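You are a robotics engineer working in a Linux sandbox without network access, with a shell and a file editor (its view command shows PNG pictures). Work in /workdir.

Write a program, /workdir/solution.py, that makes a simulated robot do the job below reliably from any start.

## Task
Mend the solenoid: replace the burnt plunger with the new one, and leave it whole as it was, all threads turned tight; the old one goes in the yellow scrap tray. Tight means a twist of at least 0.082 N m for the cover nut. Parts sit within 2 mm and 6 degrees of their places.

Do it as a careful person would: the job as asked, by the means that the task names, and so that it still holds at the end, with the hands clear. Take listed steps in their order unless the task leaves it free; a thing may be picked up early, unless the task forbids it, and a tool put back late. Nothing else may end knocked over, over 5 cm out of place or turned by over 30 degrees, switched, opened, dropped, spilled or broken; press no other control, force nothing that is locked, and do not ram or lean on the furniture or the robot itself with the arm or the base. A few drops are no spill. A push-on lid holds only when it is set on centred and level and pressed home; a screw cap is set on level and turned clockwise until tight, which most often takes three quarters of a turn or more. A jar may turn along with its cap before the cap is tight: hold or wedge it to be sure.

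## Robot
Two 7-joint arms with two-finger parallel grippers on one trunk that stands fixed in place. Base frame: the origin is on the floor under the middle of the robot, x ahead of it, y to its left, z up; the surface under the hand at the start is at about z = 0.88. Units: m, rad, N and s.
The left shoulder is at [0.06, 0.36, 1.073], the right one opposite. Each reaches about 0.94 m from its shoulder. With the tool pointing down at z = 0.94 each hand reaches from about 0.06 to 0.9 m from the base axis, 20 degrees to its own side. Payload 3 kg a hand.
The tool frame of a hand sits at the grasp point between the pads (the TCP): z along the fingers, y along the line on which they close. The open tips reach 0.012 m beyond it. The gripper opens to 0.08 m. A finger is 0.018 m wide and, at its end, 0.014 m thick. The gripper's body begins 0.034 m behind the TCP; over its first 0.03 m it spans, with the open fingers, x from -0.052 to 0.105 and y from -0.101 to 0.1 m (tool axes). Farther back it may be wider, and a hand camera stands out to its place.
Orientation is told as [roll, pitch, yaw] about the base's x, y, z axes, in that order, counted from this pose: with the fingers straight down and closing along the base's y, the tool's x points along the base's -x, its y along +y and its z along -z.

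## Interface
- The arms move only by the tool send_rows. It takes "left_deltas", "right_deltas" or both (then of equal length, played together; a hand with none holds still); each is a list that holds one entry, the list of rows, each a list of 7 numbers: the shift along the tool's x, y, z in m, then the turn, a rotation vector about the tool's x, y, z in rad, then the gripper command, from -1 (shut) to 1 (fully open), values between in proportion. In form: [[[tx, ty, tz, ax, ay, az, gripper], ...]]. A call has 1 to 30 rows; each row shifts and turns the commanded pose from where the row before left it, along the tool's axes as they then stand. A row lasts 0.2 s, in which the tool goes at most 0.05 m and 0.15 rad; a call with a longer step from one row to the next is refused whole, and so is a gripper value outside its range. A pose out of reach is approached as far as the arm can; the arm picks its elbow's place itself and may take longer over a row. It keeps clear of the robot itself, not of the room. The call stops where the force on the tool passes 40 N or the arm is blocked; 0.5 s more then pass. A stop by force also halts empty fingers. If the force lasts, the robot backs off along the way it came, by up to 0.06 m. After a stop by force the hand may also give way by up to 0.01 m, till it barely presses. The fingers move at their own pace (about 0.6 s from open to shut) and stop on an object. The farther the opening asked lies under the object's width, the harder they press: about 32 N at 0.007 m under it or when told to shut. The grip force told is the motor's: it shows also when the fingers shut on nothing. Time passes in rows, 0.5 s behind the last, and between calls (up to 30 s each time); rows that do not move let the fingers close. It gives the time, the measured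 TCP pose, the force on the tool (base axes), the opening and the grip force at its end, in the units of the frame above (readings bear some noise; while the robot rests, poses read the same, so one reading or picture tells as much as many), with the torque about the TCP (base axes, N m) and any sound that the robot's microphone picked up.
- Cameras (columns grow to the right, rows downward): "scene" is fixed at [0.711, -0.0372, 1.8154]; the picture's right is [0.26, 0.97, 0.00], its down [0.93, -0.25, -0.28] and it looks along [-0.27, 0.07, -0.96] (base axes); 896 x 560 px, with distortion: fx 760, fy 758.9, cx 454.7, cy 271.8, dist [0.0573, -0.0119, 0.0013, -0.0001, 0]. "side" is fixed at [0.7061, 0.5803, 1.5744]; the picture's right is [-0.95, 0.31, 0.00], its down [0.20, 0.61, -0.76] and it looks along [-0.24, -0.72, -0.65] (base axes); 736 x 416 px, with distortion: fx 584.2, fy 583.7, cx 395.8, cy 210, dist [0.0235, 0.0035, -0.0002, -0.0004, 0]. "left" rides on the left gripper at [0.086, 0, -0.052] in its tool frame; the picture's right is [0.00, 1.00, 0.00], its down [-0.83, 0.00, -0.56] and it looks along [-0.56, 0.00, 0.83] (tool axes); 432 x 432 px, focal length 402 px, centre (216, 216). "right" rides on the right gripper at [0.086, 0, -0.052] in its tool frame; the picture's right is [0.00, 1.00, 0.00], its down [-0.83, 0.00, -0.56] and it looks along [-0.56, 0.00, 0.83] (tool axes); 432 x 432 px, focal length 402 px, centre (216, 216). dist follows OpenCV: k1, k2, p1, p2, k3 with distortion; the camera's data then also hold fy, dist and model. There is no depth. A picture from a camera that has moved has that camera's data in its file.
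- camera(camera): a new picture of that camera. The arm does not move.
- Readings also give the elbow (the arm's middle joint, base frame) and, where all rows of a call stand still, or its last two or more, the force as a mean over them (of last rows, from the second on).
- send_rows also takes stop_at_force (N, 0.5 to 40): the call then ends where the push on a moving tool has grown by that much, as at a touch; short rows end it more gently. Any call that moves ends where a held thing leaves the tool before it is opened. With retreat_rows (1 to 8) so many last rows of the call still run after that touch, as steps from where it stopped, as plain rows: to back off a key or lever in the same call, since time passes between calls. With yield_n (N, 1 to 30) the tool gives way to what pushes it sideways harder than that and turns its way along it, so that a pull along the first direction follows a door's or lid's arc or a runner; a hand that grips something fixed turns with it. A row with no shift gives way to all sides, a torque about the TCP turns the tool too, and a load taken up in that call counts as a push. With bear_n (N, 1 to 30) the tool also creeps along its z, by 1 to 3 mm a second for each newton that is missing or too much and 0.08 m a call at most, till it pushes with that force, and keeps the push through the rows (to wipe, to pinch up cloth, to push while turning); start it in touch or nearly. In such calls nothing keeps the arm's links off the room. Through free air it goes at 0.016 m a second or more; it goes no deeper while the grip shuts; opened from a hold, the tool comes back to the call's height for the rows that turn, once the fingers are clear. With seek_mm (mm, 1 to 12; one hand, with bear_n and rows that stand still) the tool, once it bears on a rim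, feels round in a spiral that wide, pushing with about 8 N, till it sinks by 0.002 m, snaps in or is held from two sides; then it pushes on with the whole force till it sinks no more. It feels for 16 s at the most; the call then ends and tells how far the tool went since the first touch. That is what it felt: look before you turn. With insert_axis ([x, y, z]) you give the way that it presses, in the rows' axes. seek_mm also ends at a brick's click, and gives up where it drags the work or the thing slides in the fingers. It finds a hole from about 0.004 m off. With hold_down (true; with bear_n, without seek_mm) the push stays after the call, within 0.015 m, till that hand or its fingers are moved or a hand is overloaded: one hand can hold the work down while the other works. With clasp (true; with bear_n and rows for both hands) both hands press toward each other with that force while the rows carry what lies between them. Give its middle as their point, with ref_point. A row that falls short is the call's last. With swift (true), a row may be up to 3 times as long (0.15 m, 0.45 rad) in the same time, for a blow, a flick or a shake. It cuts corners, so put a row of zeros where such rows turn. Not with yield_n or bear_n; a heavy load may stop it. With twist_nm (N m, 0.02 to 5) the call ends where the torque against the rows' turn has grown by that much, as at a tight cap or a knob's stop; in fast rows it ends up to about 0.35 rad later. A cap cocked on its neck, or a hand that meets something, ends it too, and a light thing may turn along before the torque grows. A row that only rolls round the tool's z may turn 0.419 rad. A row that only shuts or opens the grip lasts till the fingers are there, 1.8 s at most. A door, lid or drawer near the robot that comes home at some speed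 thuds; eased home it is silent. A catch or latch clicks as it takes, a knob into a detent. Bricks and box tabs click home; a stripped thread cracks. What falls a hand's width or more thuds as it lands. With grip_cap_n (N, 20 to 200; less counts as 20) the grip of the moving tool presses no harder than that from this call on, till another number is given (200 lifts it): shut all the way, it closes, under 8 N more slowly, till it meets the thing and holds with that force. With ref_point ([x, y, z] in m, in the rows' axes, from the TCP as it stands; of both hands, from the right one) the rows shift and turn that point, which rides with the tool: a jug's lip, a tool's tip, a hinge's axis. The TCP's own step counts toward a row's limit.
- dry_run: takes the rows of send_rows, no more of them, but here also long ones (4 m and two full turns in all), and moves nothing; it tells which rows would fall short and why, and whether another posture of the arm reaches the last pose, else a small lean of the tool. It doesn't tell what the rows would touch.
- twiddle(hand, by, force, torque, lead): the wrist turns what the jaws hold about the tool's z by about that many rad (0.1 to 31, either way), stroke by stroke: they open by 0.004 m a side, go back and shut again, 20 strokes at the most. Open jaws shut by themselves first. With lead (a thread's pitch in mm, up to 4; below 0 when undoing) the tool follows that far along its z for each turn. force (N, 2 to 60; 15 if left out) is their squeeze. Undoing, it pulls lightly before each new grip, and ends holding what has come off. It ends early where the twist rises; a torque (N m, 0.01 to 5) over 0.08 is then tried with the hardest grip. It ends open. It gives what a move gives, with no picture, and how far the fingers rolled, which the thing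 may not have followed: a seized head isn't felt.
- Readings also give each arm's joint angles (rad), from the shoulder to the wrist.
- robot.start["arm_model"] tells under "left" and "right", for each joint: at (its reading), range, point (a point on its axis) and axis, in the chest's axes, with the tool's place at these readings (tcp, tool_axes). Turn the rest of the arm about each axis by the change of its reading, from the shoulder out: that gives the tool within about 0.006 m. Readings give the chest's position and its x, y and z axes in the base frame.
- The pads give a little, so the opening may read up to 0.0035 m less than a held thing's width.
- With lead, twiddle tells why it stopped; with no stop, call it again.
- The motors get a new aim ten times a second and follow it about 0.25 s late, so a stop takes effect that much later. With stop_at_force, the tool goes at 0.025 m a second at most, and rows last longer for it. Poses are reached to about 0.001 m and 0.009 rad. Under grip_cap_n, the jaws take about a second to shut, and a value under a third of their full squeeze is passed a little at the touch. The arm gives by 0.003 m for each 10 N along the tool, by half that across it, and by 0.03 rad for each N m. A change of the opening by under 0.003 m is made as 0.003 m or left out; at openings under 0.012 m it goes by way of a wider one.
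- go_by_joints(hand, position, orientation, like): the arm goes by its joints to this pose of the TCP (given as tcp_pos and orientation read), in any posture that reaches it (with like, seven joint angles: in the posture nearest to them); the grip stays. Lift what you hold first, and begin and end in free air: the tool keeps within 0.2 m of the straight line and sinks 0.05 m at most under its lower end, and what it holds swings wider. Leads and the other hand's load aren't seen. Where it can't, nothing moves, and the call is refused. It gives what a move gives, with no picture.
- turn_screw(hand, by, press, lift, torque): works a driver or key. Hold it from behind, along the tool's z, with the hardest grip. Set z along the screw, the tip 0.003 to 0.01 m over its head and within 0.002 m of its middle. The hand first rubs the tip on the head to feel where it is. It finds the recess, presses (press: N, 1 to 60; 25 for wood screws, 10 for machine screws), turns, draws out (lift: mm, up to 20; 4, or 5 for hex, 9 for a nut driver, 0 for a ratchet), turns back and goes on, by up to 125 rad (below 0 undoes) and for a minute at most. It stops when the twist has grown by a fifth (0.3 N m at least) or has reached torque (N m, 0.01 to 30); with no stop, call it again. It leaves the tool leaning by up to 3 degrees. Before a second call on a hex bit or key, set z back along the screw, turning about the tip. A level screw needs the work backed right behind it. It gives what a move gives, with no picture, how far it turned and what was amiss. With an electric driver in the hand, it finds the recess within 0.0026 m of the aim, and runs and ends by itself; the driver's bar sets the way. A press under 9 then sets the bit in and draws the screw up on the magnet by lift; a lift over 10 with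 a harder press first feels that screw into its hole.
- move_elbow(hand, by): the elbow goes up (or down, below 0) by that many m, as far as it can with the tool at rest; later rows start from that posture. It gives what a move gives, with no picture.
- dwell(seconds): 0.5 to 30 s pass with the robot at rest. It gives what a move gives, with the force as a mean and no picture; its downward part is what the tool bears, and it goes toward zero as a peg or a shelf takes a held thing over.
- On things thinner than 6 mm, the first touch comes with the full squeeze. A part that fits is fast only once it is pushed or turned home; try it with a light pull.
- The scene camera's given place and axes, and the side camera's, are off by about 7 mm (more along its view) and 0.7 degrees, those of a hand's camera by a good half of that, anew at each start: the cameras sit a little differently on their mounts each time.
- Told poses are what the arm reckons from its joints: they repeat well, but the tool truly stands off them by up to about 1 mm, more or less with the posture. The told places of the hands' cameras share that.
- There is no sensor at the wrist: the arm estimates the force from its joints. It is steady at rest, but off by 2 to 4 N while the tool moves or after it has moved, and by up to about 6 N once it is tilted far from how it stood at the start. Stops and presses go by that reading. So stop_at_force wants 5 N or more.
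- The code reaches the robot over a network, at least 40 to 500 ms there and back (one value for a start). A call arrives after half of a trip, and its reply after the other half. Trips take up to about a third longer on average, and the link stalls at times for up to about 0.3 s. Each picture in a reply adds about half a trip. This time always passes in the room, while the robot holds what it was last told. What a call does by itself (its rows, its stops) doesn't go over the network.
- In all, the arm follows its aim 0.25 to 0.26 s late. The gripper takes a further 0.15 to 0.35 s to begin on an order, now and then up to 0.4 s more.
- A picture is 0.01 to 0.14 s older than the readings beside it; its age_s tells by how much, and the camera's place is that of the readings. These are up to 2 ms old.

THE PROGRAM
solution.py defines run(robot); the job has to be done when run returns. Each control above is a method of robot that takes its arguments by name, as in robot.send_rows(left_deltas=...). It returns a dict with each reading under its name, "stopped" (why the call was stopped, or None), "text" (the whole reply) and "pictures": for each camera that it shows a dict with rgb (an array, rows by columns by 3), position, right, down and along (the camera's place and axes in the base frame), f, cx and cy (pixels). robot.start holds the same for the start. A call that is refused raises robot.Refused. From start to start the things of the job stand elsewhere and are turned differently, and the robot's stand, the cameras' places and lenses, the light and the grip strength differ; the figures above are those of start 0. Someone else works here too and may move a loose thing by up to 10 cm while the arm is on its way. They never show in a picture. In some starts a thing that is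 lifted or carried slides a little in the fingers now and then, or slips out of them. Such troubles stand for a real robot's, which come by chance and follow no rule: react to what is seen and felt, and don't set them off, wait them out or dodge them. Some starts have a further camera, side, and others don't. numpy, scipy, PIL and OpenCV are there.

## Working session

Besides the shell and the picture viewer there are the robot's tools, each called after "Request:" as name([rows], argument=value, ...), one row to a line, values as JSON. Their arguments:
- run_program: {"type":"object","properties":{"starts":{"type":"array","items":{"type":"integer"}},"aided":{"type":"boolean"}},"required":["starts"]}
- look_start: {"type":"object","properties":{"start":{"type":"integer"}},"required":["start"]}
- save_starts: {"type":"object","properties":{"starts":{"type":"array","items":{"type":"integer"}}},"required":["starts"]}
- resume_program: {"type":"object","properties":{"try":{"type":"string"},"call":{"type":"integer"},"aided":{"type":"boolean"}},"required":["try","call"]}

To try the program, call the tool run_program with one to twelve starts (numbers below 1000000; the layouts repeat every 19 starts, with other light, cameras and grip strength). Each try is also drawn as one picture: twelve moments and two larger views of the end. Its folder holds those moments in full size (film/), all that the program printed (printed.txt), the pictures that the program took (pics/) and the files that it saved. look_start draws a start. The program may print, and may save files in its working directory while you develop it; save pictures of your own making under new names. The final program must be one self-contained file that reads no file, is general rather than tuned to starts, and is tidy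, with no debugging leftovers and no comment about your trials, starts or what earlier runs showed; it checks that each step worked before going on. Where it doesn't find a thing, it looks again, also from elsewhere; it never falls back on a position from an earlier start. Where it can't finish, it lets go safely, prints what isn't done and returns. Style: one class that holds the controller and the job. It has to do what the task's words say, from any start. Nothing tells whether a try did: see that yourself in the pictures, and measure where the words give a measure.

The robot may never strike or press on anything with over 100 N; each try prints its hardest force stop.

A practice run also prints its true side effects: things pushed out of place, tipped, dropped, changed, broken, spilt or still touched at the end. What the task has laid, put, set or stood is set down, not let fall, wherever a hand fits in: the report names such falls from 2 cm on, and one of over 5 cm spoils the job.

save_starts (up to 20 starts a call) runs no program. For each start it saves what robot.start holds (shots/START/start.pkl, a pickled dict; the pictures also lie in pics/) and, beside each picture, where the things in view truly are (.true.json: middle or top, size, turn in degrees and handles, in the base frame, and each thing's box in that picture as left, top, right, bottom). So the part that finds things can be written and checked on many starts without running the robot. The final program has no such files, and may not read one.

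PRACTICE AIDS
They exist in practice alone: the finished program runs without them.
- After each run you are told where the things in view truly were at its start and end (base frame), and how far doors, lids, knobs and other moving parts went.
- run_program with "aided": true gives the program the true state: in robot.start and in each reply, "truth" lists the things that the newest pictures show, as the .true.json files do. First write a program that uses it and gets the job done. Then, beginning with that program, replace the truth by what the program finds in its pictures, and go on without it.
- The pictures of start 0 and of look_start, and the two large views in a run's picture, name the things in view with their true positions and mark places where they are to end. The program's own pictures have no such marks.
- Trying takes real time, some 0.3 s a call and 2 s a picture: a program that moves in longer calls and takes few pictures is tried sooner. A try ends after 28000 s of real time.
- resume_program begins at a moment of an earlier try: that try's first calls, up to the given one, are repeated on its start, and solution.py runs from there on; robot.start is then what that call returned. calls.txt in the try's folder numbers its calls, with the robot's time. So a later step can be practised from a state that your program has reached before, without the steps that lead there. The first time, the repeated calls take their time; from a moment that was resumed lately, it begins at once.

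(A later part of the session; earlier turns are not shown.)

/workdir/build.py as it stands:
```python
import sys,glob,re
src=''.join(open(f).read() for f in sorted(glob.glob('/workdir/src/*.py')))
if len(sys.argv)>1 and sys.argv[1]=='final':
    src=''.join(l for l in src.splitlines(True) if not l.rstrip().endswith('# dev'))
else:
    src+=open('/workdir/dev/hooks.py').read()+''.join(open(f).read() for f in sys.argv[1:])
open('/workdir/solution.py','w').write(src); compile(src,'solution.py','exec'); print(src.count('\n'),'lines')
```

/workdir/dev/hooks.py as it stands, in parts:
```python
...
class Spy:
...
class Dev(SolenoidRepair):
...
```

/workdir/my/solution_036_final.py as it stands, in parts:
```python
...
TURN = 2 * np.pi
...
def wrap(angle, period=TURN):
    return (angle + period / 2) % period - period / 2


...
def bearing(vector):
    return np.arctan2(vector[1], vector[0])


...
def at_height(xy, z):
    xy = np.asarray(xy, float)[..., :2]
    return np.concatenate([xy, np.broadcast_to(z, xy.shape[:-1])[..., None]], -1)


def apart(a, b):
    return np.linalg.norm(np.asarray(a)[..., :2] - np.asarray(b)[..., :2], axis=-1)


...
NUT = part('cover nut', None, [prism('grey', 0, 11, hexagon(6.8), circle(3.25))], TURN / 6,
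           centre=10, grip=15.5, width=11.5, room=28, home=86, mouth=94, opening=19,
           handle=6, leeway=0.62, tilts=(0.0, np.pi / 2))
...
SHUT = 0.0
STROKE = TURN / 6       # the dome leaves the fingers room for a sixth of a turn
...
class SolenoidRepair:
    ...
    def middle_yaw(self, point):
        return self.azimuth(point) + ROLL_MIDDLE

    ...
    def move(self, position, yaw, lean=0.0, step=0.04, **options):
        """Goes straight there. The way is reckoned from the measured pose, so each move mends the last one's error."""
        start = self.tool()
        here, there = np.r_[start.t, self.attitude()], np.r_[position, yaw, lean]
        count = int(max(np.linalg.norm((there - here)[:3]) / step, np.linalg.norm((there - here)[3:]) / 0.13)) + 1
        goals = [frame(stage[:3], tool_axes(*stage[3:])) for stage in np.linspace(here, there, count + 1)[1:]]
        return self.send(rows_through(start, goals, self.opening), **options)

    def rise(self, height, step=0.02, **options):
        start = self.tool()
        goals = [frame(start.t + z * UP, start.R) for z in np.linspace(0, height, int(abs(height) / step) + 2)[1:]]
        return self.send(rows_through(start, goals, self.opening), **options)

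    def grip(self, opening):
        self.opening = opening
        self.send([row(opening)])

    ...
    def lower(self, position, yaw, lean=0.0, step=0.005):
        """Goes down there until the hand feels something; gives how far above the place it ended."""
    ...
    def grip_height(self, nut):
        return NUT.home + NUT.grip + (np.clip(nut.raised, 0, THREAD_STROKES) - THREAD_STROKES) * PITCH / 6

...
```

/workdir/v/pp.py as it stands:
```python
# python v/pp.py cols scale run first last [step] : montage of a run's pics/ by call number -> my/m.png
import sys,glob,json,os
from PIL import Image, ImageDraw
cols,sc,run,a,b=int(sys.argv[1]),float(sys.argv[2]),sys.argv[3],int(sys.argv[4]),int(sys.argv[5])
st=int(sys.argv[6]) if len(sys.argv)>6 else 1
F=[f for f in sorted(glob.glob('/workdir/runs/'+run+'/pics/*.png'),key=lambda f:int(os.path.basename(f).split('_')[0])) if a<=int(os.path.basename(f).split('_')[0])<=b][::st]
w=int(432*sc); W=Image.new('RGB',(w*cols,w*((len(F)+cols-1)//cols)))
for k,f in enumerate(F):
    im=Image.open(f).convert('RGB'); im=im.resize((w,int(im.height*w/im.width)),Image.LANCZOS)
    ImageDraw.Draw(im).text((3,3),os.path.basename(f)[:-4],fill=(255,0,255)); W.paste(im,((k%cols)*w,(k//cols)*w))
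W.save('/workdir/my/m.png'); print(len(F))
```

Request:
run_program(starts=[300,301,302,303,304,305,306,307,308,309,310,311])

```text
start 300: the program ran to its end; ended at 1494 s after 518 calls; force stops 0; side effects: none; picture: runs/037_start300/film.png
truly, at the start (base frame, m): solenoid body middle [0.546, 0.014, 0.927], turned -85.0 degrees; new plunger middle [0.554, 0.144, 0.911], turned 51.0 degrees; cover seal middle [0.547, 0.014, 0.954], turned -85.0 degrees; solenoid cover middle [0.548, 0.014, 0.966], turned -85.0 degrees; cover nut middle [0.579, 0.017, 0.965], turned -85.0 degrees; cover nut middle [0.518, 0.045, 0.965], turned -85.0 degrees; cover nut middle [0.524, -0.021, 0.965], turned -85.0 degrees; yellow scrap tray top [0.544, -0.21, 0.884], turned -93.0 degrees; yellow scrap tray middle [0.544, -0.21, 0.894], turned -93.0 degrees; wooden plunger block middle [0.539, -0.1, 0.891], turned -83.0 degrees; vice jaw middle [0.86, -0.328, 0.958], slid to 0.03 (shut 0.0, open 0.09); shaft nut middle [0.815, 0.23, 1.026], turned -70.0 degrees; ribbed pulley middle [0.815, 0.23, 1.017], turned -70.0 degrees; vice handle middle [0.86, -0.416, 0.942], turned to 2160.0 degrees (shut 0.0, open 6480.0); rusty rotor middle [0.813, -0.03, 0.929], turned -90.0 degrees; pulley-up alternator middle [0.815, 0.23, 0.956], turned -70.0 degrees
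truly, at the end (base frame, m): solenoid body middle [0.545, 0.013, 0.927], turned -76.0 degrees; new plunger middle [0.54, 0.011, 0.931], turned 107.0 degrees; cover seal middle [0.546, 0.013, 0.954], turned -75.0 degrees; solenoid cover middle [0.547, 0.013, 0.966], turned -75.0 degrees; cover nut middle [0.577, 0.021, 0.965], turned 54.0 degrees; cover nut middle [0.512, 0.039, 0.965], turned 52.0 degrees; cover nut middle [0.529, -0.026, 0.965], turned 54.0 degrees; burnt plunger middle [0.534, -0.2, 0.915], turned -80.0 degrees; yellow scrap tray top [0.544, -0.21, 0.884], turned -93.0 degrees
truly, parts that move: vice jaw slides from 0 (shut) to 90 (open) mm: 30 at the start, 30 to 30 on the way, 30 at the end; vice handle turns from 0 (shut) to 6480 (open) degrees: 2160 at the start, 2160 to 2160 on the way, 2160 at the end; upper right drawer slides from 0 (shut) to 320 (open) mm: 0 at the start, 0 to 0 on the way, 0 at the end; upper middle drawer slides from 0 (shut) to 320 (open) mm: 0 at the start, 0 to 0 on the way, 0 at the end; lower middle drawer slides from 0 (shut) to 320 (open) mm: 0 at the start, 0 to 0 on the way, 0 at the end
The solenoid is mended.

start 301: the program ran to its end; ended at 1431 s after 534 calls; force stops 0; side effects: none; picture: runs/037_start301/film.png
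truly, at the start (base frame, m): solenoid body middle [0.658, 0.147, 0.927], turned -165.0 degrees; new plunger middle [0.538, -0.064, 0.911], turned -114.0 degrees; cover seal middle [0.658, 0.146, 0.954], turned -165.0 degrees; solenoid cover middle [0.658, 0.145, 0.966], turned -165.0 degrees; cover nut middle [0.666, 0.115, 0.965], turned -165.0 degrees; cover nut middle [0.683, 0.179, 0.965], turned -165.0 degrees; cover nut middle [0.619, 0.162, 0.965], turned -165.0 degrees; yellow scrap tray top [0.379, -0.189, 0.884], turned -152.0 degrees; rusty rotor middle [0.695, -0.172, 0.929], turned -135.0 degrees; wooden plunger block middle [0.472, 0.012, 0.891], turned -123.0 degrees; bright rotor middle [0.78, -0.087, 0.929], turned -135.0 degrees; shaft nut middle [0.88, 0.011, 1.026], turned -115.0 degrees; ribbed pulley middle [0.88, 0.011, 1.017], turned -115.0 degrees; yellow scrap tray middle [0.379, -0.189, 0.894], turned -152.0 degrees; pulley-up alternator middle [0.88, 0.011, 0.956], turned -115.0 degrees; vice jaw middle [0.518, -0.416, 0.958], slid to 0.03 (shut 0.0, open 0.09)
truly, at the end (base frame, m): solenoid body middle [0.658, 0.138, 0.927], turned -171.0 degrees; new plunger middle [0.657, 0.144, 0.931], turned -139.0 degrees; cover seal middle [0.659, 0.136, 0.954], turned -171.0 degrees; solenoid cover middle [0.663, 0.148, 0.966], turned -51.0 degrees; cover nut middle [0.663, 0.106, 0.965], turned -46.0 degrees; cover nut middle [0.688, 0.168, 0.965], turned -45.0 degrees; cover nut middle [0.622, 0.158, 0.965], turned 75.0 degrees; burnt plunger middle [0.371, -0.176, 0.915], turned 99.0 degrees; yellow scrap tray top [0.379, -0.189, 0.884], turned -152.0 degrees; vice jaw middle [0.518, -0.416, 0.958], slid to 0.03 (shut 0.0, open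 0.09)
truly, parts that move: vice jaw slides from 0 (shut) to 90 (open) mm: 30 at the start, 30 to 30 on the way, 30 at the end; upper right drawer slides from 0 (shut) to 320 (open) mm: 0 at the start, 0 to 0 on the way, 0 at the end; vice handle turns from 0 (shut) to 6480 (open) degrees: 2160 at the start, 2160 to 2160 on the way, 2160 at the end; upper middle drawer slides from 0 (shut) to 320 (open) mm: 0 at the start, 0 to 0 on the way, 0 at the end; lower right drawer slides from 0 (shut) to 320 (open) mm: 0 at the start, 0 to 0 on the way, 0 at the end; lower middle drawer slides from 0 (shut) to 320 (open) mm: 0 at the start, 0 to 0 on the way, 0 at the end
Trying again: the cover slipped out of the fingers.
The solenoid is mended.

start 302: the program ran to its end; ended at 1379 s after 583 calls; force stops 0; side effects: none; picture: runs/037_start302/film.png
truly, at the start (base frame, m): solenoid body middle [0.624, 0.004, 0.927], turned -132.0 degrees; new plunger middle [0.627, 0.161, 0.911], turned 119.0 degrees; cover seal middle [0.625, 0.003, 0.954], turned -132.0 degrees; solenoid cover middle [0.625, 0.003, 0.966], turned -132.0 degrees; cover nut middle [0.648, -0.018, 0.965], turned -132.0 degrees; cover nut middle [0.628, 0.045, 0.965], turned -132.0 degrees; cover nut middle [0.583, -0.004, 0.965], turned -132.0 degrees; yellow scrap tray top [0.408, -0.054, 0.884], turned -148.0 degrees; vice jaw middle [0.588, -0.345, 0.958], slid to 0.03 (shut 0.0, open 0.09); vice handle middle [0.527, -0.407, 0.942], turned to 2160.0 degrees (shut 0.0, open 6480.0); rusty rotor middle [0.766, -0.101, 0.929], turned -135.0 degrees; wooden plunger block middle [0.481, 0.05, 0.891], turned -152.0 degrees; yellow scrap tray middle [0.408, -0.054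, 0.894], turned -148.0 degrees; bright rotor middle [0.851, -0.016, 0.929], turned -135.0 degrees
truly, at the end (base frame, m): solenoid body middle [0.616, 0.012, 0.927], turned -143.0 degrees; new plunger middle [0.612, 0.016, 0.931], turned 171.0 degrees; cover seal middle [0.616, 0.011, 0.954], turned -143.0 degrees; solenoid cover middle [0.617, 0.01, 0.966], turned -143.0 degrees; cover nut middle [0.636, -0.015, 0.965], turned -21.0 degrees; cover nut middle [0.628, 0.051, 0.965], turned -13.0 degrees; cover nut middle [0.574, 0.011, 0.965], turned -17.0 degrees; burnt plunger middle [0.398, -0.043, 0.915], turned 125.0 degrees; yellow scrap tray top [0.408, -0.054, 0.884], turned -148.0 degrees
truly, parts that move: vice jaw slides from 0 (shut) to 90 (open) mm: 30 at the start, 30 to 30 on the way, 30 at the end; vice handle turns from 0 (shut) to 6480 (open) degrees: 2160 at the start, 2160 to 2160 on the way, 2160 at the end; upper right drawer slides from 0 (shut) to 320 (open) mm: 0 at the start, 0 to 0 on the way, 0 at the end
Trying again: the arc shield slipped out of the fingers.
Trying again: the cover slipped out of the fingers.
Trying again: the cover nut slid in the fingers.
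The solenoid is mended.

start 303: the program ran to its end; ended at 1265 s after 496 calls; force stops 0; side effects: none; picture: runs/037_start303/film.png
truly, at the start (base frame, m): solenoid body middle [0.73, 0.254, 0.927], turned -100.0 degrees; new plunger middle [0.627, 0.253, 0.911], turned -144.0 degrees; cover seal middle [0.731, 0.254, 0.954], turned -100.0 degrees; solenoid cover middle [0.732, 0.254, 0.966], turned -100.0 degrees; cover nut middle [0.762, 0.249, 0.965], turned -100.0 degrees; cover nut middle [0.711, 0.292, 0.965], turned -100.0 degrees; cover nut middle [0.7, 0.226, 0.965], turned -100.0 degrees; yellow scrap tray top [0.767, -0.001, 0.884], turned -92.0 degrees; wooden plunger block middle [0.627, 0.097, 0.891], turned -116.0 degrees; yellow scrap tray middle [0.767, -0.001, 0.894], turned -92.0 degrees; vice jaw middle [0.96, -0.128, 0.958], slid to 0.03 (shut 0.0, open 0.09)
truly, at the end (base frame, m): solenoid body middle [0.728, 0.253, 0.927], turned -110.0 degrees; new plunger middle [0.723, 0.255, 0.931], turned -92.0 degrees; cover seal middle [0.729, 0.252, 0.954], turned -111.0 degrees; solenoid cover middle [0.73, 0.252, 0.966], turned -111.0 degrees; cover nut middle [0.759, 0.241, 0.965], turned 16.0 degrees; cover nut middle [0.716, 0.293, 0.965], turned 17.0 degrees; cover nut middle [0.693, 0.23, 0.965], turned 18.0 degrees; burnt plunger middle [0.757, 0.005, 0.915], turned -176.0 degrees; yellow scrap tray top [0.767, -0.001, 0.884], turned -92.0 degrees
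truly, parts that move: vice jaw slides from 0 (shut) to 90 (open) mm: 30 at the start, 30 to 30 on the way, 30 at the end; upper right drawer slides from 0 (shut) to 320 (open) mm: 0 at the start, 0 to 0 on the way, 0 at the end; upper middle drawer slides from 0 (shut) to 320 (open) mm: 0 at the start, 0 to 0 on the way, 0 at the end; lower right drawer slides from 0 (shut) to 320 (open) mm: 0 at the start, 0 to 0 on the way, 0 at the end; vice handle turns from 0 (shut) to 6480 (open) degrees: 2160 at the start, 2160 to 2160 on the way, 2160 at the end
The solenoid is mended.

start 304: the program ran to its end; ended at 1576 s after 703 calls; force stops 0; side effects: none; picture: runs/037_start304/film.png
truly, at the start (base frame, m): solenoid body middle [0.683, 0.088, 0.927], turned -123.0 degrees; new plunger middle [0.587, 0.001, 0.911], turned 172.0 degrees; cover seal middle [0.684, 0.087, 0.954], turned -123.0 degrees; solenoid cover middle [0.685, 0.087, 0.966], turned -123.0 degrees; cover nut middle [0.711, 0.07, 0.965], turned -123.0 degrees; cover nut middle [0.68, 0.129, 0.965], turned -123.0 degrees; cover nut middle [0.644, 0.073, 0.965], turned -123.0 degrees; yellow scrap tray top [0.529, -0.106, 0.884], turned -147.0 degrees; yellow scrap tray middle [0.529, -0.106, 0.894], turned -147.0 degrees; vice jaw middle [0.588, -0.345, 0.958], slid to 0.03 (shut 0.0, open 0.09); wooden plunger block middle [0.542, 0.071, 0.891], turned -137.0 degrees; rusty rotor middle [0.766, -0.101, 0.929], turned -135.0 degrees; vice handle middle [0.527, -0.407, 0.942], turned to 2160.0 degrees (shut 0.0, open 6480.0); shaft nut middle [0.951, 0.081, 1.026], turned -115.0 degrees; ribbed pulley middle [0.951, 0.081, 1.017], turned -115.0 degrees; bright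 rotor middle [0.851, -0.016, 0.929], turned -135.0 degrees
truly, at the end (base frame, m): solenoid body middle [0.678, 0.09, 0.927], turned -132.0 degrees; new plunger middle [0.674, 0.094, 0.931], turned -85.0 degrees; cover seal middle [0.679, 0.089, 0.954], turned -132.0 degrees; solenoid cover middle [0.68, 0.089, 0.966], turned -132.0 degrees; cover nut middle [0.703, 0.068, 0.965], turned -8.0 degrees; cover nut middle [0.682, 0.131, 0.965], turned 175.0 degrees; cover nut middle [0.638, 0.081, 0.965], turned -8.0 degrees; burnt plunger middle [0.519, -0.095, 0.915], turned 165.0 degrees; yellow scrap tray top [0.529, -0.106, 0.884], turned -147.0 degrees
truly, parts that move: vice jaw slides from 0 (shut) to 90 (open) mm: 30 at the start, 30 to 30 on the way, 30 at the end; vice handle turns from 0 (shut) to 6480 (open) degrees: 2160 at the start, 2160 to 2160 on the way, 2160 at the end; upper right drawer slides from 0 (shut) to 320 (open) mm: 0 at the start, 0 to 0 on the way, 0 at the end; lower right drawer slides from 0 (shut) to 320 (open) mm: 0 at the start, 0 to 0 on the way, 0 at the end
Trying again: the new plunger slid in the fingers.
Trying again: the cover slid in the fingers.
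Trying again: the cover nut is no longer under the hand.
Trying again: the cover nut has been moved.
Trying again: the nut has not taken the thread.
The solenoid is mended.

start 305: the program ran to its end; ended at 1541 s after 632 calls; force stops 0; side effects: none; picture: runs/037_start305/film.png
truly, at the start (base frame, m): solenoid body middle [0.585, 0.065, 0.927], turned -116.0 degrees; new plunger middle [0.696, 0.054, 0.911], turned 170.0 degrees; cover seal middle [0.586, 0.064, 0.954], turned -116.0 degrees; solenoid cover middle [0.587, 0.064, 0.966], turned -116.0 degrees; cover nut middle [0.615, 0.05, 0.965], turned -116.0 degrees; cover nut middle [0.577, 0.105, 0.965], turned -116.0 degrees; cover nut middle [0.548, 0.045, 0.965], turned -116.0 degrees; yellow scrap tray top [0.655, -0.192, 0.884], turned -117.0 degrees; yellow scrap tray middle [0.655, -0.192, 0.894], turned -117.0 degrees; wooden plunger block middle [0.637, -0.059, 0.891], turned -107.0 degrees; shaft nut middle [0.865, 0.28, 1.026], turned -70.0 degrees; ribbed pulley middle [0.865, 0.28, 1.017], turned -70.0 degrees; pulley-up alternator middle [0.865, 0.28, 0.956], turned -70.0 degrees; regulator screw middle [0.851, 0.476, 1.009], turned -90.0 degrees; fitted regulator middle [0.841, 0.5, 1.022], turned -90.0 degrees; vice jaw middle [0.91, -0.278, 0.958], slid to 0.03 (shut 0.0, open 0.09)
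truly, at the end (base frame, m): solenoid body middle [0.579, 0.06, 0.927], turned -131.0 degrees; new plunger middle [0.575, 0.063, 0.931], turned -126.0 degrees; cover seal middle [0.58, 0.059, 0.954], turned -131.0 degrees; solenoid cover middle [0.581, 0.059, 0.966], turned -131.0 degrees; cover nut middle [0.604, 0.038, 0.965], turned -5.0 degrees; cover nut middle [0.582, 0.101, 0.965], turned 28.0 degrees; cover nut middle [0.539, 0.051, 0.965], turned 173.0 degrees; burnt plunger middle [0.651, -0.185, 0.915], turned -55.0 degrees; yellow scrap tray top [0.655, -0.192, 0.884], turned -117.0 degrees
truly, parts that move: vice jaw slides from 0 (shut) to 90 (open) mm: 30 at the start, 30 to 30 on the way, 30 at the end; upper right drawer slides from 0 (shut) to 320 (open) mm: 0 at the start, 0 to 0 on the way, 0 at the end; upper middle drawer slides from 0 (shut) to 320 (open) mm: 0 at the start, 0 to 0 on the way, 0 at the end; lower right drawer slides from 0 (shut) to 320 (open) mm: 0 at the start, 0 to 0 on the way, 0 at the end; vice handle turns from 0 (shut) to 6480 (open) degrees: 2160 at the start, 2160 to 2160 on the way, 2160 at the end; lower middle drawer slides from 0 (shut) to 320 (open) mm: 0 at the start, 0 to 0 on the way, 0 at the end
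Trying again: the cover slipped out of the fingers.
Trying again: the cover nut slipped out of the fingers.
Trying again: the cover nut slipped out of the fingers.
Trying again: the cover nut slid in the fingers.
The solenoid is mended.

start 306: the program ran to its end; ended at 1347 s after 534 calls; force stops 0; side effects: none; picture: runs/037_start306/film.png
truly, at the start (base frame, m): solenoid body middle [0.625, 0.125, 0.927], turned -123.0 degrees; new plunger middle [0.619, -0.03, 0.911], turned 176.0 degrees; cover seal middle [0.626, 0.124, 0.954], turned -123.0 degrees; solenoid cover middle [0.627, 0.124, 0.966], turned -123.0 degrees; cover nut middle [0.653, 0.107, 0.965], turned -123.0 degrees; cover nut middle [0.623, 0.166, 0.965], turned -123.0 degrees; cover nut middle [0.587, 0.11, 0.965], turned -123.0 degrees; yellow scrap tray top [0.552, -0.156, 0.884], turned -80.0 degrees; yellow scrap tray middle [0.552, -0.156, 0.894], turned -80.0 degrees; vice jaw middle [0.86, -0.228, 0.958], slid to 0.03 (shut 0.0, open 0.09); wooden plunger block middle [0.513, 0.003, 0.891], turned -104.0 degrees; vice handle middle [0.86, -0.316, 0.942], turned to 2160.0 degrees (shut 0.0, open 6480.0); shaft nut middle [0.815, 0.33, 1.026], turned -70.0 degrees; ribbed pulley middle [0.815, 0.33, 1.017], turned -70.0 degrees; rusty rotor middle [0.813, 0.07, 0.929], turned -90.0 degrees; pulley-up alternator middle [0.815, 0.33, 0.956], turned -70.0 degrees
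truly, at the end (base frame, m): solenoid body middle [0.624, 0.125, 0.927], turned -128.0 degrees; new plunger middle [0.62, 0.128, 0.931], turned -104.0 degrees; cover seal middle [0.626, 0.124, 0.954], turned -128.0 degrees; solenoid cover middle [0.627, 0.124, 0.966], turned -128.0 degrees; cover nut middle [0.651, 0.104, 0.965], turned -2.0 degrees; cover nut middle [0.626, 0.166, 0.965], turned -1.0 degrees; cover nut middle [0.585, 0.114, 0.965], turned -4.0 degrees; burnt plunger middle [0.542, -0.145, 0.915], turned 130.0 degrees; yellow scrap tray top [0.552, -0.156, 0.884], turned -80.0 degrees
truly, parts that move: vice jaw slides from 0 (shut) to 90 (open) mm: 30 at the start, 30 to 30 on the way, 30 at the end; vice handle turns from 0 (shut) to 6480 (open) degrees: 2160 at the start, 2160 to 2160 on the way, 2160 at the end; upper right drawer slides from 0 (shut) to 320 (open) mm: 0 at the start, 0 to 0 on the way, 0 at the end; upper middle drawer slides from 0 (shut) to 320 (open) mm: 0 at the start, 0 to 0 on the way, 0 at the end; lower right drawer slides from 0 (shut) to 320 (open) mm: 0 at the start, 0 to 0 on the way, 0 at the end
Trying again: the cover nut is no longer under the hand.
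The solenoid is mended.

start 307: the program ran to its end; ended at 1413 s after 503 calls; force stops 0; side effects: none; picture: runs/037_start307/film.png
truly, at the start (base frame, m): solenoid body middle [0.434, 0.116, 0.927], turned -122.0 degrees; new plunger middle [0.513, -0.017, 0.911], turned 115.0 degrees; cover seal middle [0.435, 0.115, 0.954], turned -122.0 degrees; solenoid cover middle [0.436, 0.114, 0.966], turned -122.0 degrees; cover nut middle [0.462, 0.098, 0.965], turned -122.0 degrees; cover nut middle [0.431, 0.157, 0.965], turned -122.0 degrees; cover nut middle [0.395, 0.1, 0.965], turned -122.0 degrees; yellow scrap tray top [0.485, -0.184, 0.884], turned -100.0 degrees; shaft nut middle [0.665, 0.28, 1.026], turned -70.0 degrees; ribbed pulley middle [0.665, 0.28, 1.017], turned -70.0 degrees; pulley-up alternator middle [0.665, 0.28, 0.956], turned -70.0 degrees; fitted regulator middle [0.641, 0.5, 1.022], turned -90.0 degrees; bright rotor middle [0.663, 0.14, 0.929], turned -90.0 degrees; clean alternator middle [0.67, 0.5, 0.956], turned -90.0 degrees; vice jaw middle [0.71, -0.278, 0.958], slid to 0.03 (shut 0.0, open 0.09); rusty rotor middle [0.663, 0.02, 0.929], turned -90.0 degrees
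truly, at the end (base frame, m): solenoid body middle [0.436, 0.118, 0.927], turned -130.0 degrees; new plunger middle [0.432, 0.121, 0.931], turned -5.0 degrees; cover seal middle [0.438, 0.117, 0.954], turned -130.0 degrees; solenoid cover middle [0.438, 0.116, 0.966], turned -130.0 degrees; cover nut middle [0.462, 0.096, 0.965], turned -7.0 degrees; cover nut middle [0.439, 0.159, 0.965], turned -2.0 degrees; cover nut middle [0.396, 0.108, 0.965], turned -5.0 degrees; burnt plunger middle [0.477, -0.172, 0.915], turned -81.0 degrees; yellow scrap tray top [0.485, -0.184, 0.884], turned -100.0 degrees; fitted regulator middle [0.641, 0.5, 1.022], turned -90.0 degrees; shaft nut middle [0.665, 0.28, 1.026], turned -70.0 degrees; ribbed pulley middle [0.665, 0.28, 1.017], turned -70.0 degrees; clean alternator middle [0.67, 0.5, 0.956], turned -90.0 degrees; pulley-up alternator middle [0.665, 0.28, 0.956], turned -70.0 degrees
truly, parts that move: vice jaw slides from 0 (shut) to 90 (open) mm: 30 at the start, 30 to 30 on the way, 30 at the end; upper right drawer slides from 0 (shut) to 320 (open) mm: 0 at the start, 0 to 0 on the way, 0 at the end; upper middle drawer slides from 0 (shut) to 320 (open) mm: 0 at the start, 0 to 0 on the way, 0 at the end; lower middle drawer slides from 0 (shut) to 320 (open) mm: 0 at the start, 0 to 0 on the way, 0 at the end; vice handle turns from 0 (shut) to 6480 (open) degrees: 2160 at the start, 2160 to 2160 on the way, 2160 at the end
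The solenoid is mended.

start 308: the program ran to its end; ended at 1390 s after 566 calls; force stops 0; side effects: none; picture: runs/037_start308/film.png
truly, at the start (base frame, m): solenoid body middle [0.676, 0.136, 0.927], turned -118.0 degrees; new plunger middle [0.618, -0.032, 0.911], turned -64.0 degrees; cover seal middle [0.677, 0.135, 0.954], turned -118.0 degrees; solenoid cover middle [0.678, 0.135, 0.966], turned -118.0 degrees; cover nut middle [0.706, 0.12, 0.965], turned -118.0 degrees; cover nut middle [0.67, 0.176, 0.965], turned -118.0 degrees; cover nut middle [0.639, 0.117, 0.965], turned -118.0 degrees; yellow scrap tray top [0.507, -0.13, 0.884], turned -145.0 degrees; vice jaw middle [0.588, -0.345, 0.958], slid to 0.03 (shut 0.0, open 0.09); rusty rotor middle [0.766, -0.101, 0.929], turned -135.0 degrees; yellow scrap tray middle [0.507, -0.13, 0.894], turned -145.0 degrees; vice handle middle [0.527, -0.407, 0.942], turned to 2160.0 degrees (shut 0.0, open 6480.0); bright rotor middle [0.851, -0.016, 0.929], turned -135.0 degrees; wooden plunger block middle [0.481, 0.02, 0.891], turned -168.0 degrees; shaft nut middle [0.951, 0.081, 1.026], turned -115.0 degrees; ribbed pulley middle [0.951, 0.081, 1.017], turned -115.0 degrees
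truly, at the end (base frame, m): solenoid body middle [0.685, 0.134, 0.927], turned -125.0 degrees; new plunger middle [0.68, 0.137, 0.931], turned 154.0 degrees; cover seal middle [0.686, 0.133, 0.954], turned -125.0 degrees; solenoid cover middle [0.687, 0.133, 0.966], turned -125.0 degrees; cover nut middle [0.712, 0.115, 0.965], turned 2.0 degrees; cover nut middle [0.684, 0.176, 0.965], turned 0.0 degrees; cover nut middle [0.646, 0.121, 0.965], turned 59.0 degrees; burnt plunger middle [0.498, -0.118, 0.915], turned 164.0 degrees; yellow scrap tray top [0.507, -0.13, 0.884], turned -145.0 degrees
truly, parts that move: vice jaw slides from 0 (shut) to 90 (open) mm: 30 at the start, 30 to 30 on the way, 30 at the end; vice handle turns from 0 (shut) to 6480 (open) degrees: 2160 at the start, 2160 to 2160 on the way, 2160 at the end; upper right drawer slides from 0 (shut) to 320 (open) mm: 0 at the start, 0 to 0 on the way, 0 at the end; lower right drawer slides from 0 (shut) to 320 (open) mm: 0 at the start, 0 to 0 on the way, 0 at the end
Trying again: the new plunger is no longer under the hand.
Trying again: the new plunger has been moved.
Trying again: the new plunger slipped out of the fingers.
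The solenoid is mended.

start 309: the program ran to its end; ended at 1289 s after 508 calls; force stops 0; side effects: none; picture: runs/037_start309/film.png
truly, at the start (base frame, m): solenoid body middle [0.655, 0.128, 0.927], turned -63.0 degrees; new plunger middle [0.524, 0.142, 0.911], turned 175.0 degrees; cover seal middle [0.656, 0.129, 0.954], turned -63.0 degrees; solenoid cover middle [0.657, 0.129, 0.966], turned -63.0 degrees; cover nut middle [0.685, 0.143, 0.965], turned -63.0 degrees; cover nut middle [0.618, 0.147, 0.965], turned -63.0 degrees; cover nut middle [0.648, 0.087, 0.965], turned -63.0 degrees; yellow scrap tray top [0.603, -0.13, 0.884], turned -83.0 degrees; yellow scrap tray middle [0.603, -0.13, 0.894], turned -83.0 degrees; shaft nut middle [0.815, 0.33, 1.026], turned -70.0 degrees; ribbed pulley middle [0.815, 0.33, 1.017], turned -70.0 degrees; vice jaw middle [0.86, -0.228, 0.958], slid to 0.03 (shut 0.0, open 0.09); wooden plunger block middle [0.524, 0.027, 0.891], turned -97.0 degrees; pulley-up alternator middle [0.815, 0.33, 0.956], turned -70.0 degrees; vice handle middle [0.86, -0.316, 0.942], turned to 2160.0 degrees (shut 0.0, open 6480.0); fitted regulator middle [0.791, 0.55, 1.022], turned -90.0 degrees
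truly, at the end (base frame, m): solenoid body middle [0.661, 0.129, 0.927], turned -74.0 degrees; new plunger middle [0.656, 0.128, 0.931], turned -94.0 degrees; cover seal middle [0.663, 0.129, 0.954], turned -74.0 degrees; solenoid cover middle [0.664, 0.13, 0.966], turned -74.0 degrees; cover nut middle [0.693, 0.138, 0.965], turned 55.0 degrees; cover nut middle [0.628, 0.154, 0.965], turned 51.0 degrees; cover nut middle [0.647, 0.09, 0.965], turned 48.0 degrees; burnt plunger middle [0.593, -0.121, 0.915], turned -106.0 degrees; yellow scrap tray top [0.603, -0.13, 0.884], turned -83.0 degrees
truly, parts that move: vice jaw slides from 0 (shut) to 90 (open) mm: 30 at the start, 30 to 30 on the way, 30 at the end; vice handle turns from 0 (shut) to 6480 (open) degrees: 2160 at the start, 2160 to 2160 on the way, 2160 at the end; upper right drawer slides from 0 (shut) to 320 (open) mm: 0 at the start, 0 to 0 on the way, 0 at the end
The solenoid is mended.

start 310: the program ran to its end; ended at 1252 s after 495 calls; force stops 0; side effects: none; picture: runs/037_start310/film.png
truly, at the start (base frame, m): solenoid body middle [0.687, 0.216, 0.927], turned -128.0 degrees; new plunger middle [0.637, 0.365, 0.911], turned -163.0 degrees; cover seal middle [0.688, 0.215, 0.954], turned -128.0 degrees; solenoid cover middle [0.689, 0.215, 0.966], turned -128.0 degrees; cover nut middle [0.714, 0.196, 0.965], turned -128.0 degrees; cover nut middle [0.688, 0.257, 0.965], turned -128.0 degrees; cover nut middle [0.648, 0.205, 0.965], turned -128.0 degrees; yellow scrap tray top [0.732, 0.066, 0.884], turned -97.0 degrees; wooden plunger block middle [0.626, 0.039, 0.891], turned -77.0 degrees; yellow scrap tray middle [0.732, 0.066, 0.894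], turned -97.0 degrees
truly, at the end (base frame, m): solenoid body middle [0.691, 0.214, 0.927], turned -141.0 degrees; new plunger middle [0.688, 0.218, 0.931], turned -141.0 degrees; cover seal middle [0.692, 0.212, 0.954], turned -141.0 degrees; solenoid cover middle [0.693, 0.212, 0.966], turned -141.0 degrees; cover nut middle [0.712, 0.188, 0.965], turned -18.0 degrees; cover nut middle [0.701, 0.254, 0.965], turned -16.0 degrees; cover nut middle [0.65, 0.211, 0.965], turned -16.0 degrees; burnt plunger middle [0.718, 0.073, 0.915], turned -173.0 degrees; yellow scrap tray top [0.732, 0.066, 0.884], turned -97.0 degrees
truly, parts that move: upper right drawer slides from 0 (shut) to 320 (open) mm: 0 at the start, 0 to 0 on the way, 0 at the end; vice jaw slides from 0 (shut) to 90 (open) mm: 30 at the start, 30 to 30 on the way, 30 at the end; vice handle turns from 0 (shut) to 6480 (open) degrees: 2160 at the start, 2160 to 2160 on the way, 2160 at the end; upper middle drawer slides from 0 (shut) to 320 (open) mm: 0 at the start, 0 to 0 on the way, 0 at the end
The solenoid is mended.

start 311: the program ran to its end; ended at 1278 s after 501 calls; force stops 0; side effects: none; picture: runs/037_start311/film.png
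truly, at the start (base frame, m): solenoid body middle [0.723, 0.068, 0.927], turned -88.0 degrees; new plunger middle [0.555, 0.191, 0.911], turned -42.0 degrees; cover seal middle [0.724, 0.068, 0.954], turned -88.0 degrees; solenoid cover middle [0.725, 0.068, 0.966], turned -88.0 degrees; cover nut middle [0.756, 0.069, 0.965], turned -88.0 degrees; cover nut middle [0.697, 0.1, 0.965], turned -88.0 degrees; cover nut middle [0.7, 0.033, 0.965], turned -88.0 degrees; yellow scrap tray top [0.684, -0.125, 0.884], turned -123.0 degrees; shaft nut middle [0.865, 0.33, 1.026], turned -70.0 degrees; ribbed pulley middle [0.865, 0.33, 1.017], turned -70.0 degrees; yellow scrap tray middle [0.684, -0.125, 0.894], turned -123.0 degrees; wooden plunger block middle [0.619, 0.0, 0.891], turned -80.0 degrees; pulley-up alternator middle [0.865, 0.33, 0.956], turned -70.0 degrees; bright rotor middle [0.863, 0.19, 0.929], turned -90.0 degrees; rusty rotor middle [0.863, 0.07, 0.929], turned -90.0 degrees
truly, at the end (base frame, m): solenoid body middle [0.731, 0.065, 0.927], turned -97.0 degrees; new plunger middle [0.725, 0.066, 0.931], turned -99.0 degrees; cover seal middle [0.732, 0.065, 0.954], turned -98.0 degrees; solenoid cover middle [0.733, 0.065, 0.966], turned -98.0 degrees; cover nut middle [0.764, 0.061, 0.965], turned 29.0 degrees; cover nut middle [0.711, 0.102, 0.965], turned 28.0 degrees; cover nut middle [0.702, 0.036, 0.965], turned 25.0 degrees; burnt plunger middle [0.672, -0.118, 0.915], turned -118.0 degrees; yellow scrap tray top [0.684, -0.125, 0.884], turned -123.0 degrees
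truly, parts that move: upper right drawer slides from 0 (shut) to 320 (open) mm: 0 at the start, 0 to 0 on the way, 0 at the end; vice jaw slides from 0 (shut) to 90 (open) mm: 30 at the start, 30 to 30 on the way, 30 at the end; vice handle turns from 0 (shut) to 6480 (open) degrees: 2160 at the start, 2160 to 2160 on the way, 2160 at the end; upper middle drawer slides from 0 (shut) to 320 (open) mm: 0 at the start, 0 to 0 on the way, 0 at the end; lower right drawer slides from 0 (shut) to 320 (open) mm: 0 at the start, 0 to 0 on the way, 0 at the end
The solenoid is mended.
```

```bash
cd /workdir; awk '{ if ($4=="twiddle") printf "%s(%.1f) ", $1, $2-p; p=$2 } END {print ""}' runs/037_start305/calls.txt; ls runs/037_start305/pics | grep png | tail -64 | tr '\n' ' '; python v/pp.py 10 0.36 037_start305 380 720
```

```text
386(6.2) 390(12.9) 392(11.7) 394(11.2) 555(6.2) 559(6.2) 563(11.9) 565(11.6) 567(11.3) 617(6.1) 621(6.2) 625(11.6) 627(11.6) 629(11.5) 
364_left.png 369_left.png 373_left.png 376_left.png 383_left.png 386_left.png 388_left.png 392_left.png 397_left.png 400_left.png 409_left.png 419_left.png 424_left.png 428_left.png 432_left.png 437_left.png 449_left.png 451_left.png 455_left.png 463_left.png 467_left.png 471_left.png 474_left.png 477_left.png 481_left.png 486_left.png 499_left.png 503_left.png 507_left.png 510_left.png 513_left.png 516_left.png 520_left.png 536_left.png 539_left.png 541_left.png 546_left.png 550_left.png 553_left.png 560_left.png 563_left.png 565_left.png 569_left.png 573_left.png 576_left.png 586_left.png 595_left.png 600_left.png 604_left.png 608_left.png 612_left.png 616_left.png 628_left.png 630_left.png 634_left.png 638_left.png 641_left.png 651_left.png 660_left.png 664_left.png 669_left.png 673_left.png 677_left.png 681_left.png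 60
```

View /workdir/my/m.png

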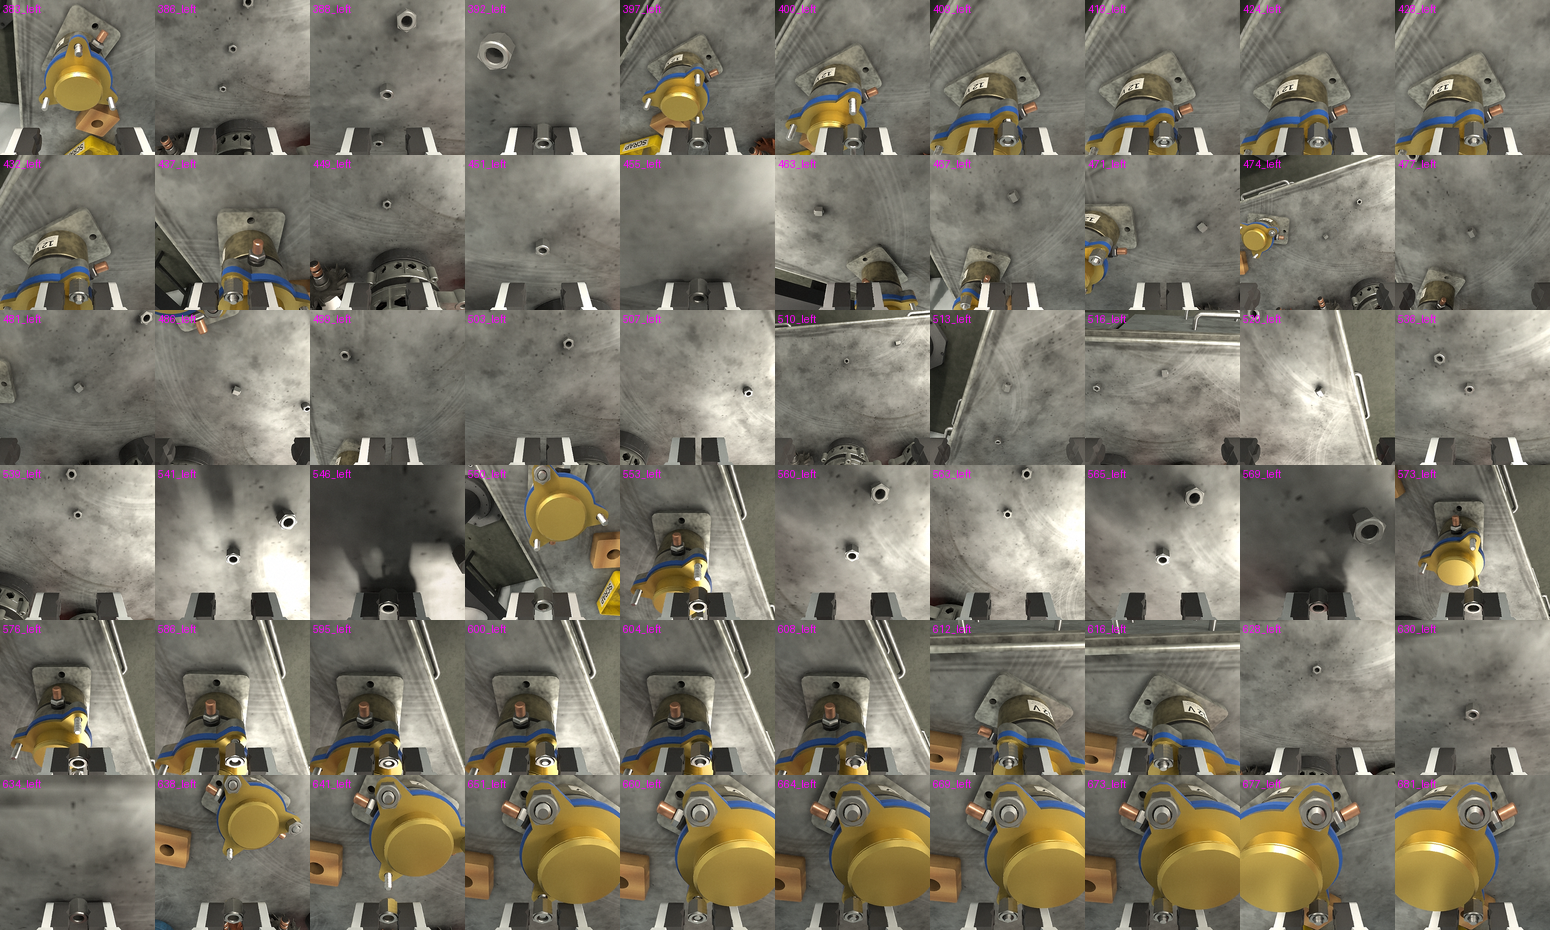

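```bash
cd /workdir && cat > dev/r2.py <<'EOF'

def run(robot):
    start = dict(robot.start); o = robot.camera(camera='left'); start['pictures'] = o['pictures']
    spy = Spy(robot); spy.start = start; j = spy.owner = Dev(spy); j.opening = NUT.opening
    def truth():
        T = robot.camera(camera='left')['truth']
        return [t for t in T if t['name'] == 'solenoid body'][0], [t for t in T if t['name'] == 'cover nut']
    j.rise(0.07, 0.01); print()
    for target in ((0.582, 0.101), (0.604, 0.038)):
        body, nuts = truth(); nut = min(nuts, key=lambda t: apart(np.array(t['centre']), np.array(target)))
        c = np.array(nut['centre']); mid = np.mean([t['centre'] for t in nuts], 0) if len(nuts) == 3 else np.array(body['centre'])
        work = np.radians(body['yaw'] + 90); work += TURN / 3 * round((bearing(c - mid) - work) / (TURN / 3))
        work = j.middle_yaw(c) + wrap(work - j.middle_yaw(c), np.pi)
        yaw = work + wrap(np.radians(nut['yaw'] - body['yaw']), STROKE)
        j.move(at_height(c, 1.04), yaw); j.move(at_height(c, 0.995), yaw); j.lower(at_height(c, 0.88 + j.grip_height(j.nuts[0])), yaw, step=0.003)
        for tq in (0.0, 0.085, 0.12):
            text = ''
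            if tq:
                j.grip(SHUT); gap = j.readings['left_finger_gap']
                j.readings = robot.twiddle(hand='left', by=0.2, force=30, torque=tq, lead=1.0); j.opening = NUT.opening
                text = gap, j.readings['text'].split('chest axes')[1].split('\n')[1:]
            body, nuts = truth(); nut = min(nuts, key=lambda t: apart(np.array(t['centre']), c))
            print(tq, 'body', body['yaw'], 'nut', nut['centre'], nut['yaw'], 'rel', (nut['yaw'] - body['yaw']) % 60, text)
        j.rise(0.07, 0.01)
EOF
python build.py dev/r2.py
```

```text
1801 lines
```

Request:
resume_program(try="037_start305", call=629, aided=true)

```text
start 305: the program ran to its end; ended at 1605 s after 26 calls; force stops 0; side effects: none; picture: runs/038_start305/film.png
truly, at the start (base frame, m): solenoid body middle [0.585, 0.065, 0.927], turned -116.0 degrees; new plunger middle [0.696, 0.054, 0.911], turned 170.0 degrees; cover seal middle [0.586, 0.064, 0.954], turned -116.0 degrees; solenoid cover middle [0.587, 0.064, 0.966], turned -116.0 degrees; cover nut middle [0.615, 0.05, 0.965], turned -116.0 degrees; cover nut middle [0.577, 0.105, 0.965], turned -116.0 degrees; cover nut middle [0.548, 0.045, 0.965], turned -116.0 degrees; yellow scrap tray top [0.655, -0.192, 0.884], turned -117.0 degrees; yellow scrap tray middle [0.655, -0.192, 0.894], turned -117.0 degrees; wooden plunger block middle [0.637, -0.059, 0.891], turned -107.0 degrees; shaft nut middle [0.865, 0.28, 1.026], turned -70.0 degrees; ribbed pulley middle [0.865, 0.28, 1.017], turned -70.0 degrees; pulley-up alternator middle [0.865, 0.28, 0.956], turned -70.0 degrees; regulator screw middle [0.851, 0.476, 1.009], turned -90.0 degrees; fitted regulator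 middle [0.841, 0.5, 1.022], turned -90.0 degrees; vice jaw middle [0.91, -0.278, 0.958], slid to 0.03 (shut 0.0, open 0.09)
truly, at the end (base frame, m): solenoid body middle [0.579, 0.061, 0.927], turned -136.0 degrees; new plunger middle [0.575, 0.064, 0.931], turned -130.0 degrees; cover seal middle [0.58, 0.06, 0.954], turned -136.0 degrees; solenoid cover middle [0.58, 0.059, 0.966], turned -136.0 degrees; cover nut middle [0.602, 0.037, 0.965], turned -10.0 degrees; cover nut middle [0.586, 0.102, 0.965], turned 23.0 degrees; cover nut middle [0.538, 0.055, 0.965], turned 168.0 degrees; burnt plunger middle [0.651, -0.185, 0.915], turned -55.0 degrees; yellow scrap tray top [0.655, -0.192, 0.884], turned -117.0 degrees; wooden plunger block middle [0.637, -0.059, 0.891], turned -107.0 degrees; yellow scrap tray middle [0.655, -0.192, 0.894], turned -117.0 degrees; rusty rotor middle [0.863, 0.02, 0.929], turned -90.0 degrees; bright rotor middle [0.863, 0.14, 0.929], turned -90.0 degrees; upper right drawer middle [0.641, 0.052, 0.736], slid to 0.0 (shut 0.0, open 0.32); shaft nut middle [0.865, 0.28, 1.026], turned -70.0 degrees; ribbed pulley middle [0.865, 0.28, 1.017], turned -70.0 degrees
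truly, parts that move: vice jaw slides from 0 (shut) to 90 (open) mm: 30 at the start, 30 to 30 on the way, 30 at the end; upper right drawer slides from 0 (shut) to 320 (open) mm: 0 at the start, 0 to 0 on the way, 0 at the end; lower right drawer slides from 0 (shut) to 320 (open) mm: 0 at the start, 0 to 0 on the way, 0 at the end; vice handle turns from 0 (shut) to 6480 (open) degrees: 2160 at the start, 2160 to 2160 on the way, 2160 at the end

0.0 body -131.0 nut [0.582, 0.101, 0.965] 28.0 rel 39.0 
0.085 body -132.0 nut [0.583, 0.101, 0.965] 27.0 rel 39.0 (0.0115, ['fingers rolled: 0.0', 'strokes: 2', 'stopped: the twist at the wrist rose to the torque asked for'])
0.12 body -133.0 nut [0.583, 0.101, 0.965] 26.0 rel 39.0 (0.0115, ['fingers rolled: 0.017', 'strokes: 2', 'stopped: the twist at the wrist rose to the torque asked for'])
0.0 body -133.0 nut [0.603, 0.038, 0.965] -7.0 rel 6.0 
0.085 body -134.0 nut [0.603, 0.037, 0.965] -8.0 rel 6.0 (0.0115, ['fingers rolled: 0.017', 'strokes: 2', 'stopped: the twist at the wrist rose to the torque asked for'])
0.12 body -136.0 nut [0.602, 0.037, 0.965] -10.0 rel 6.0 (0.0115, ['fingers rolled: 0.017', 'strokes: 2', 'stopped: the twist at the wrist rose to the torque asked for'])
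```

```bash
cd /workdir && python build.py final && cmp solution.py my/solution_036_final.py
```

```text
1720 lines
```

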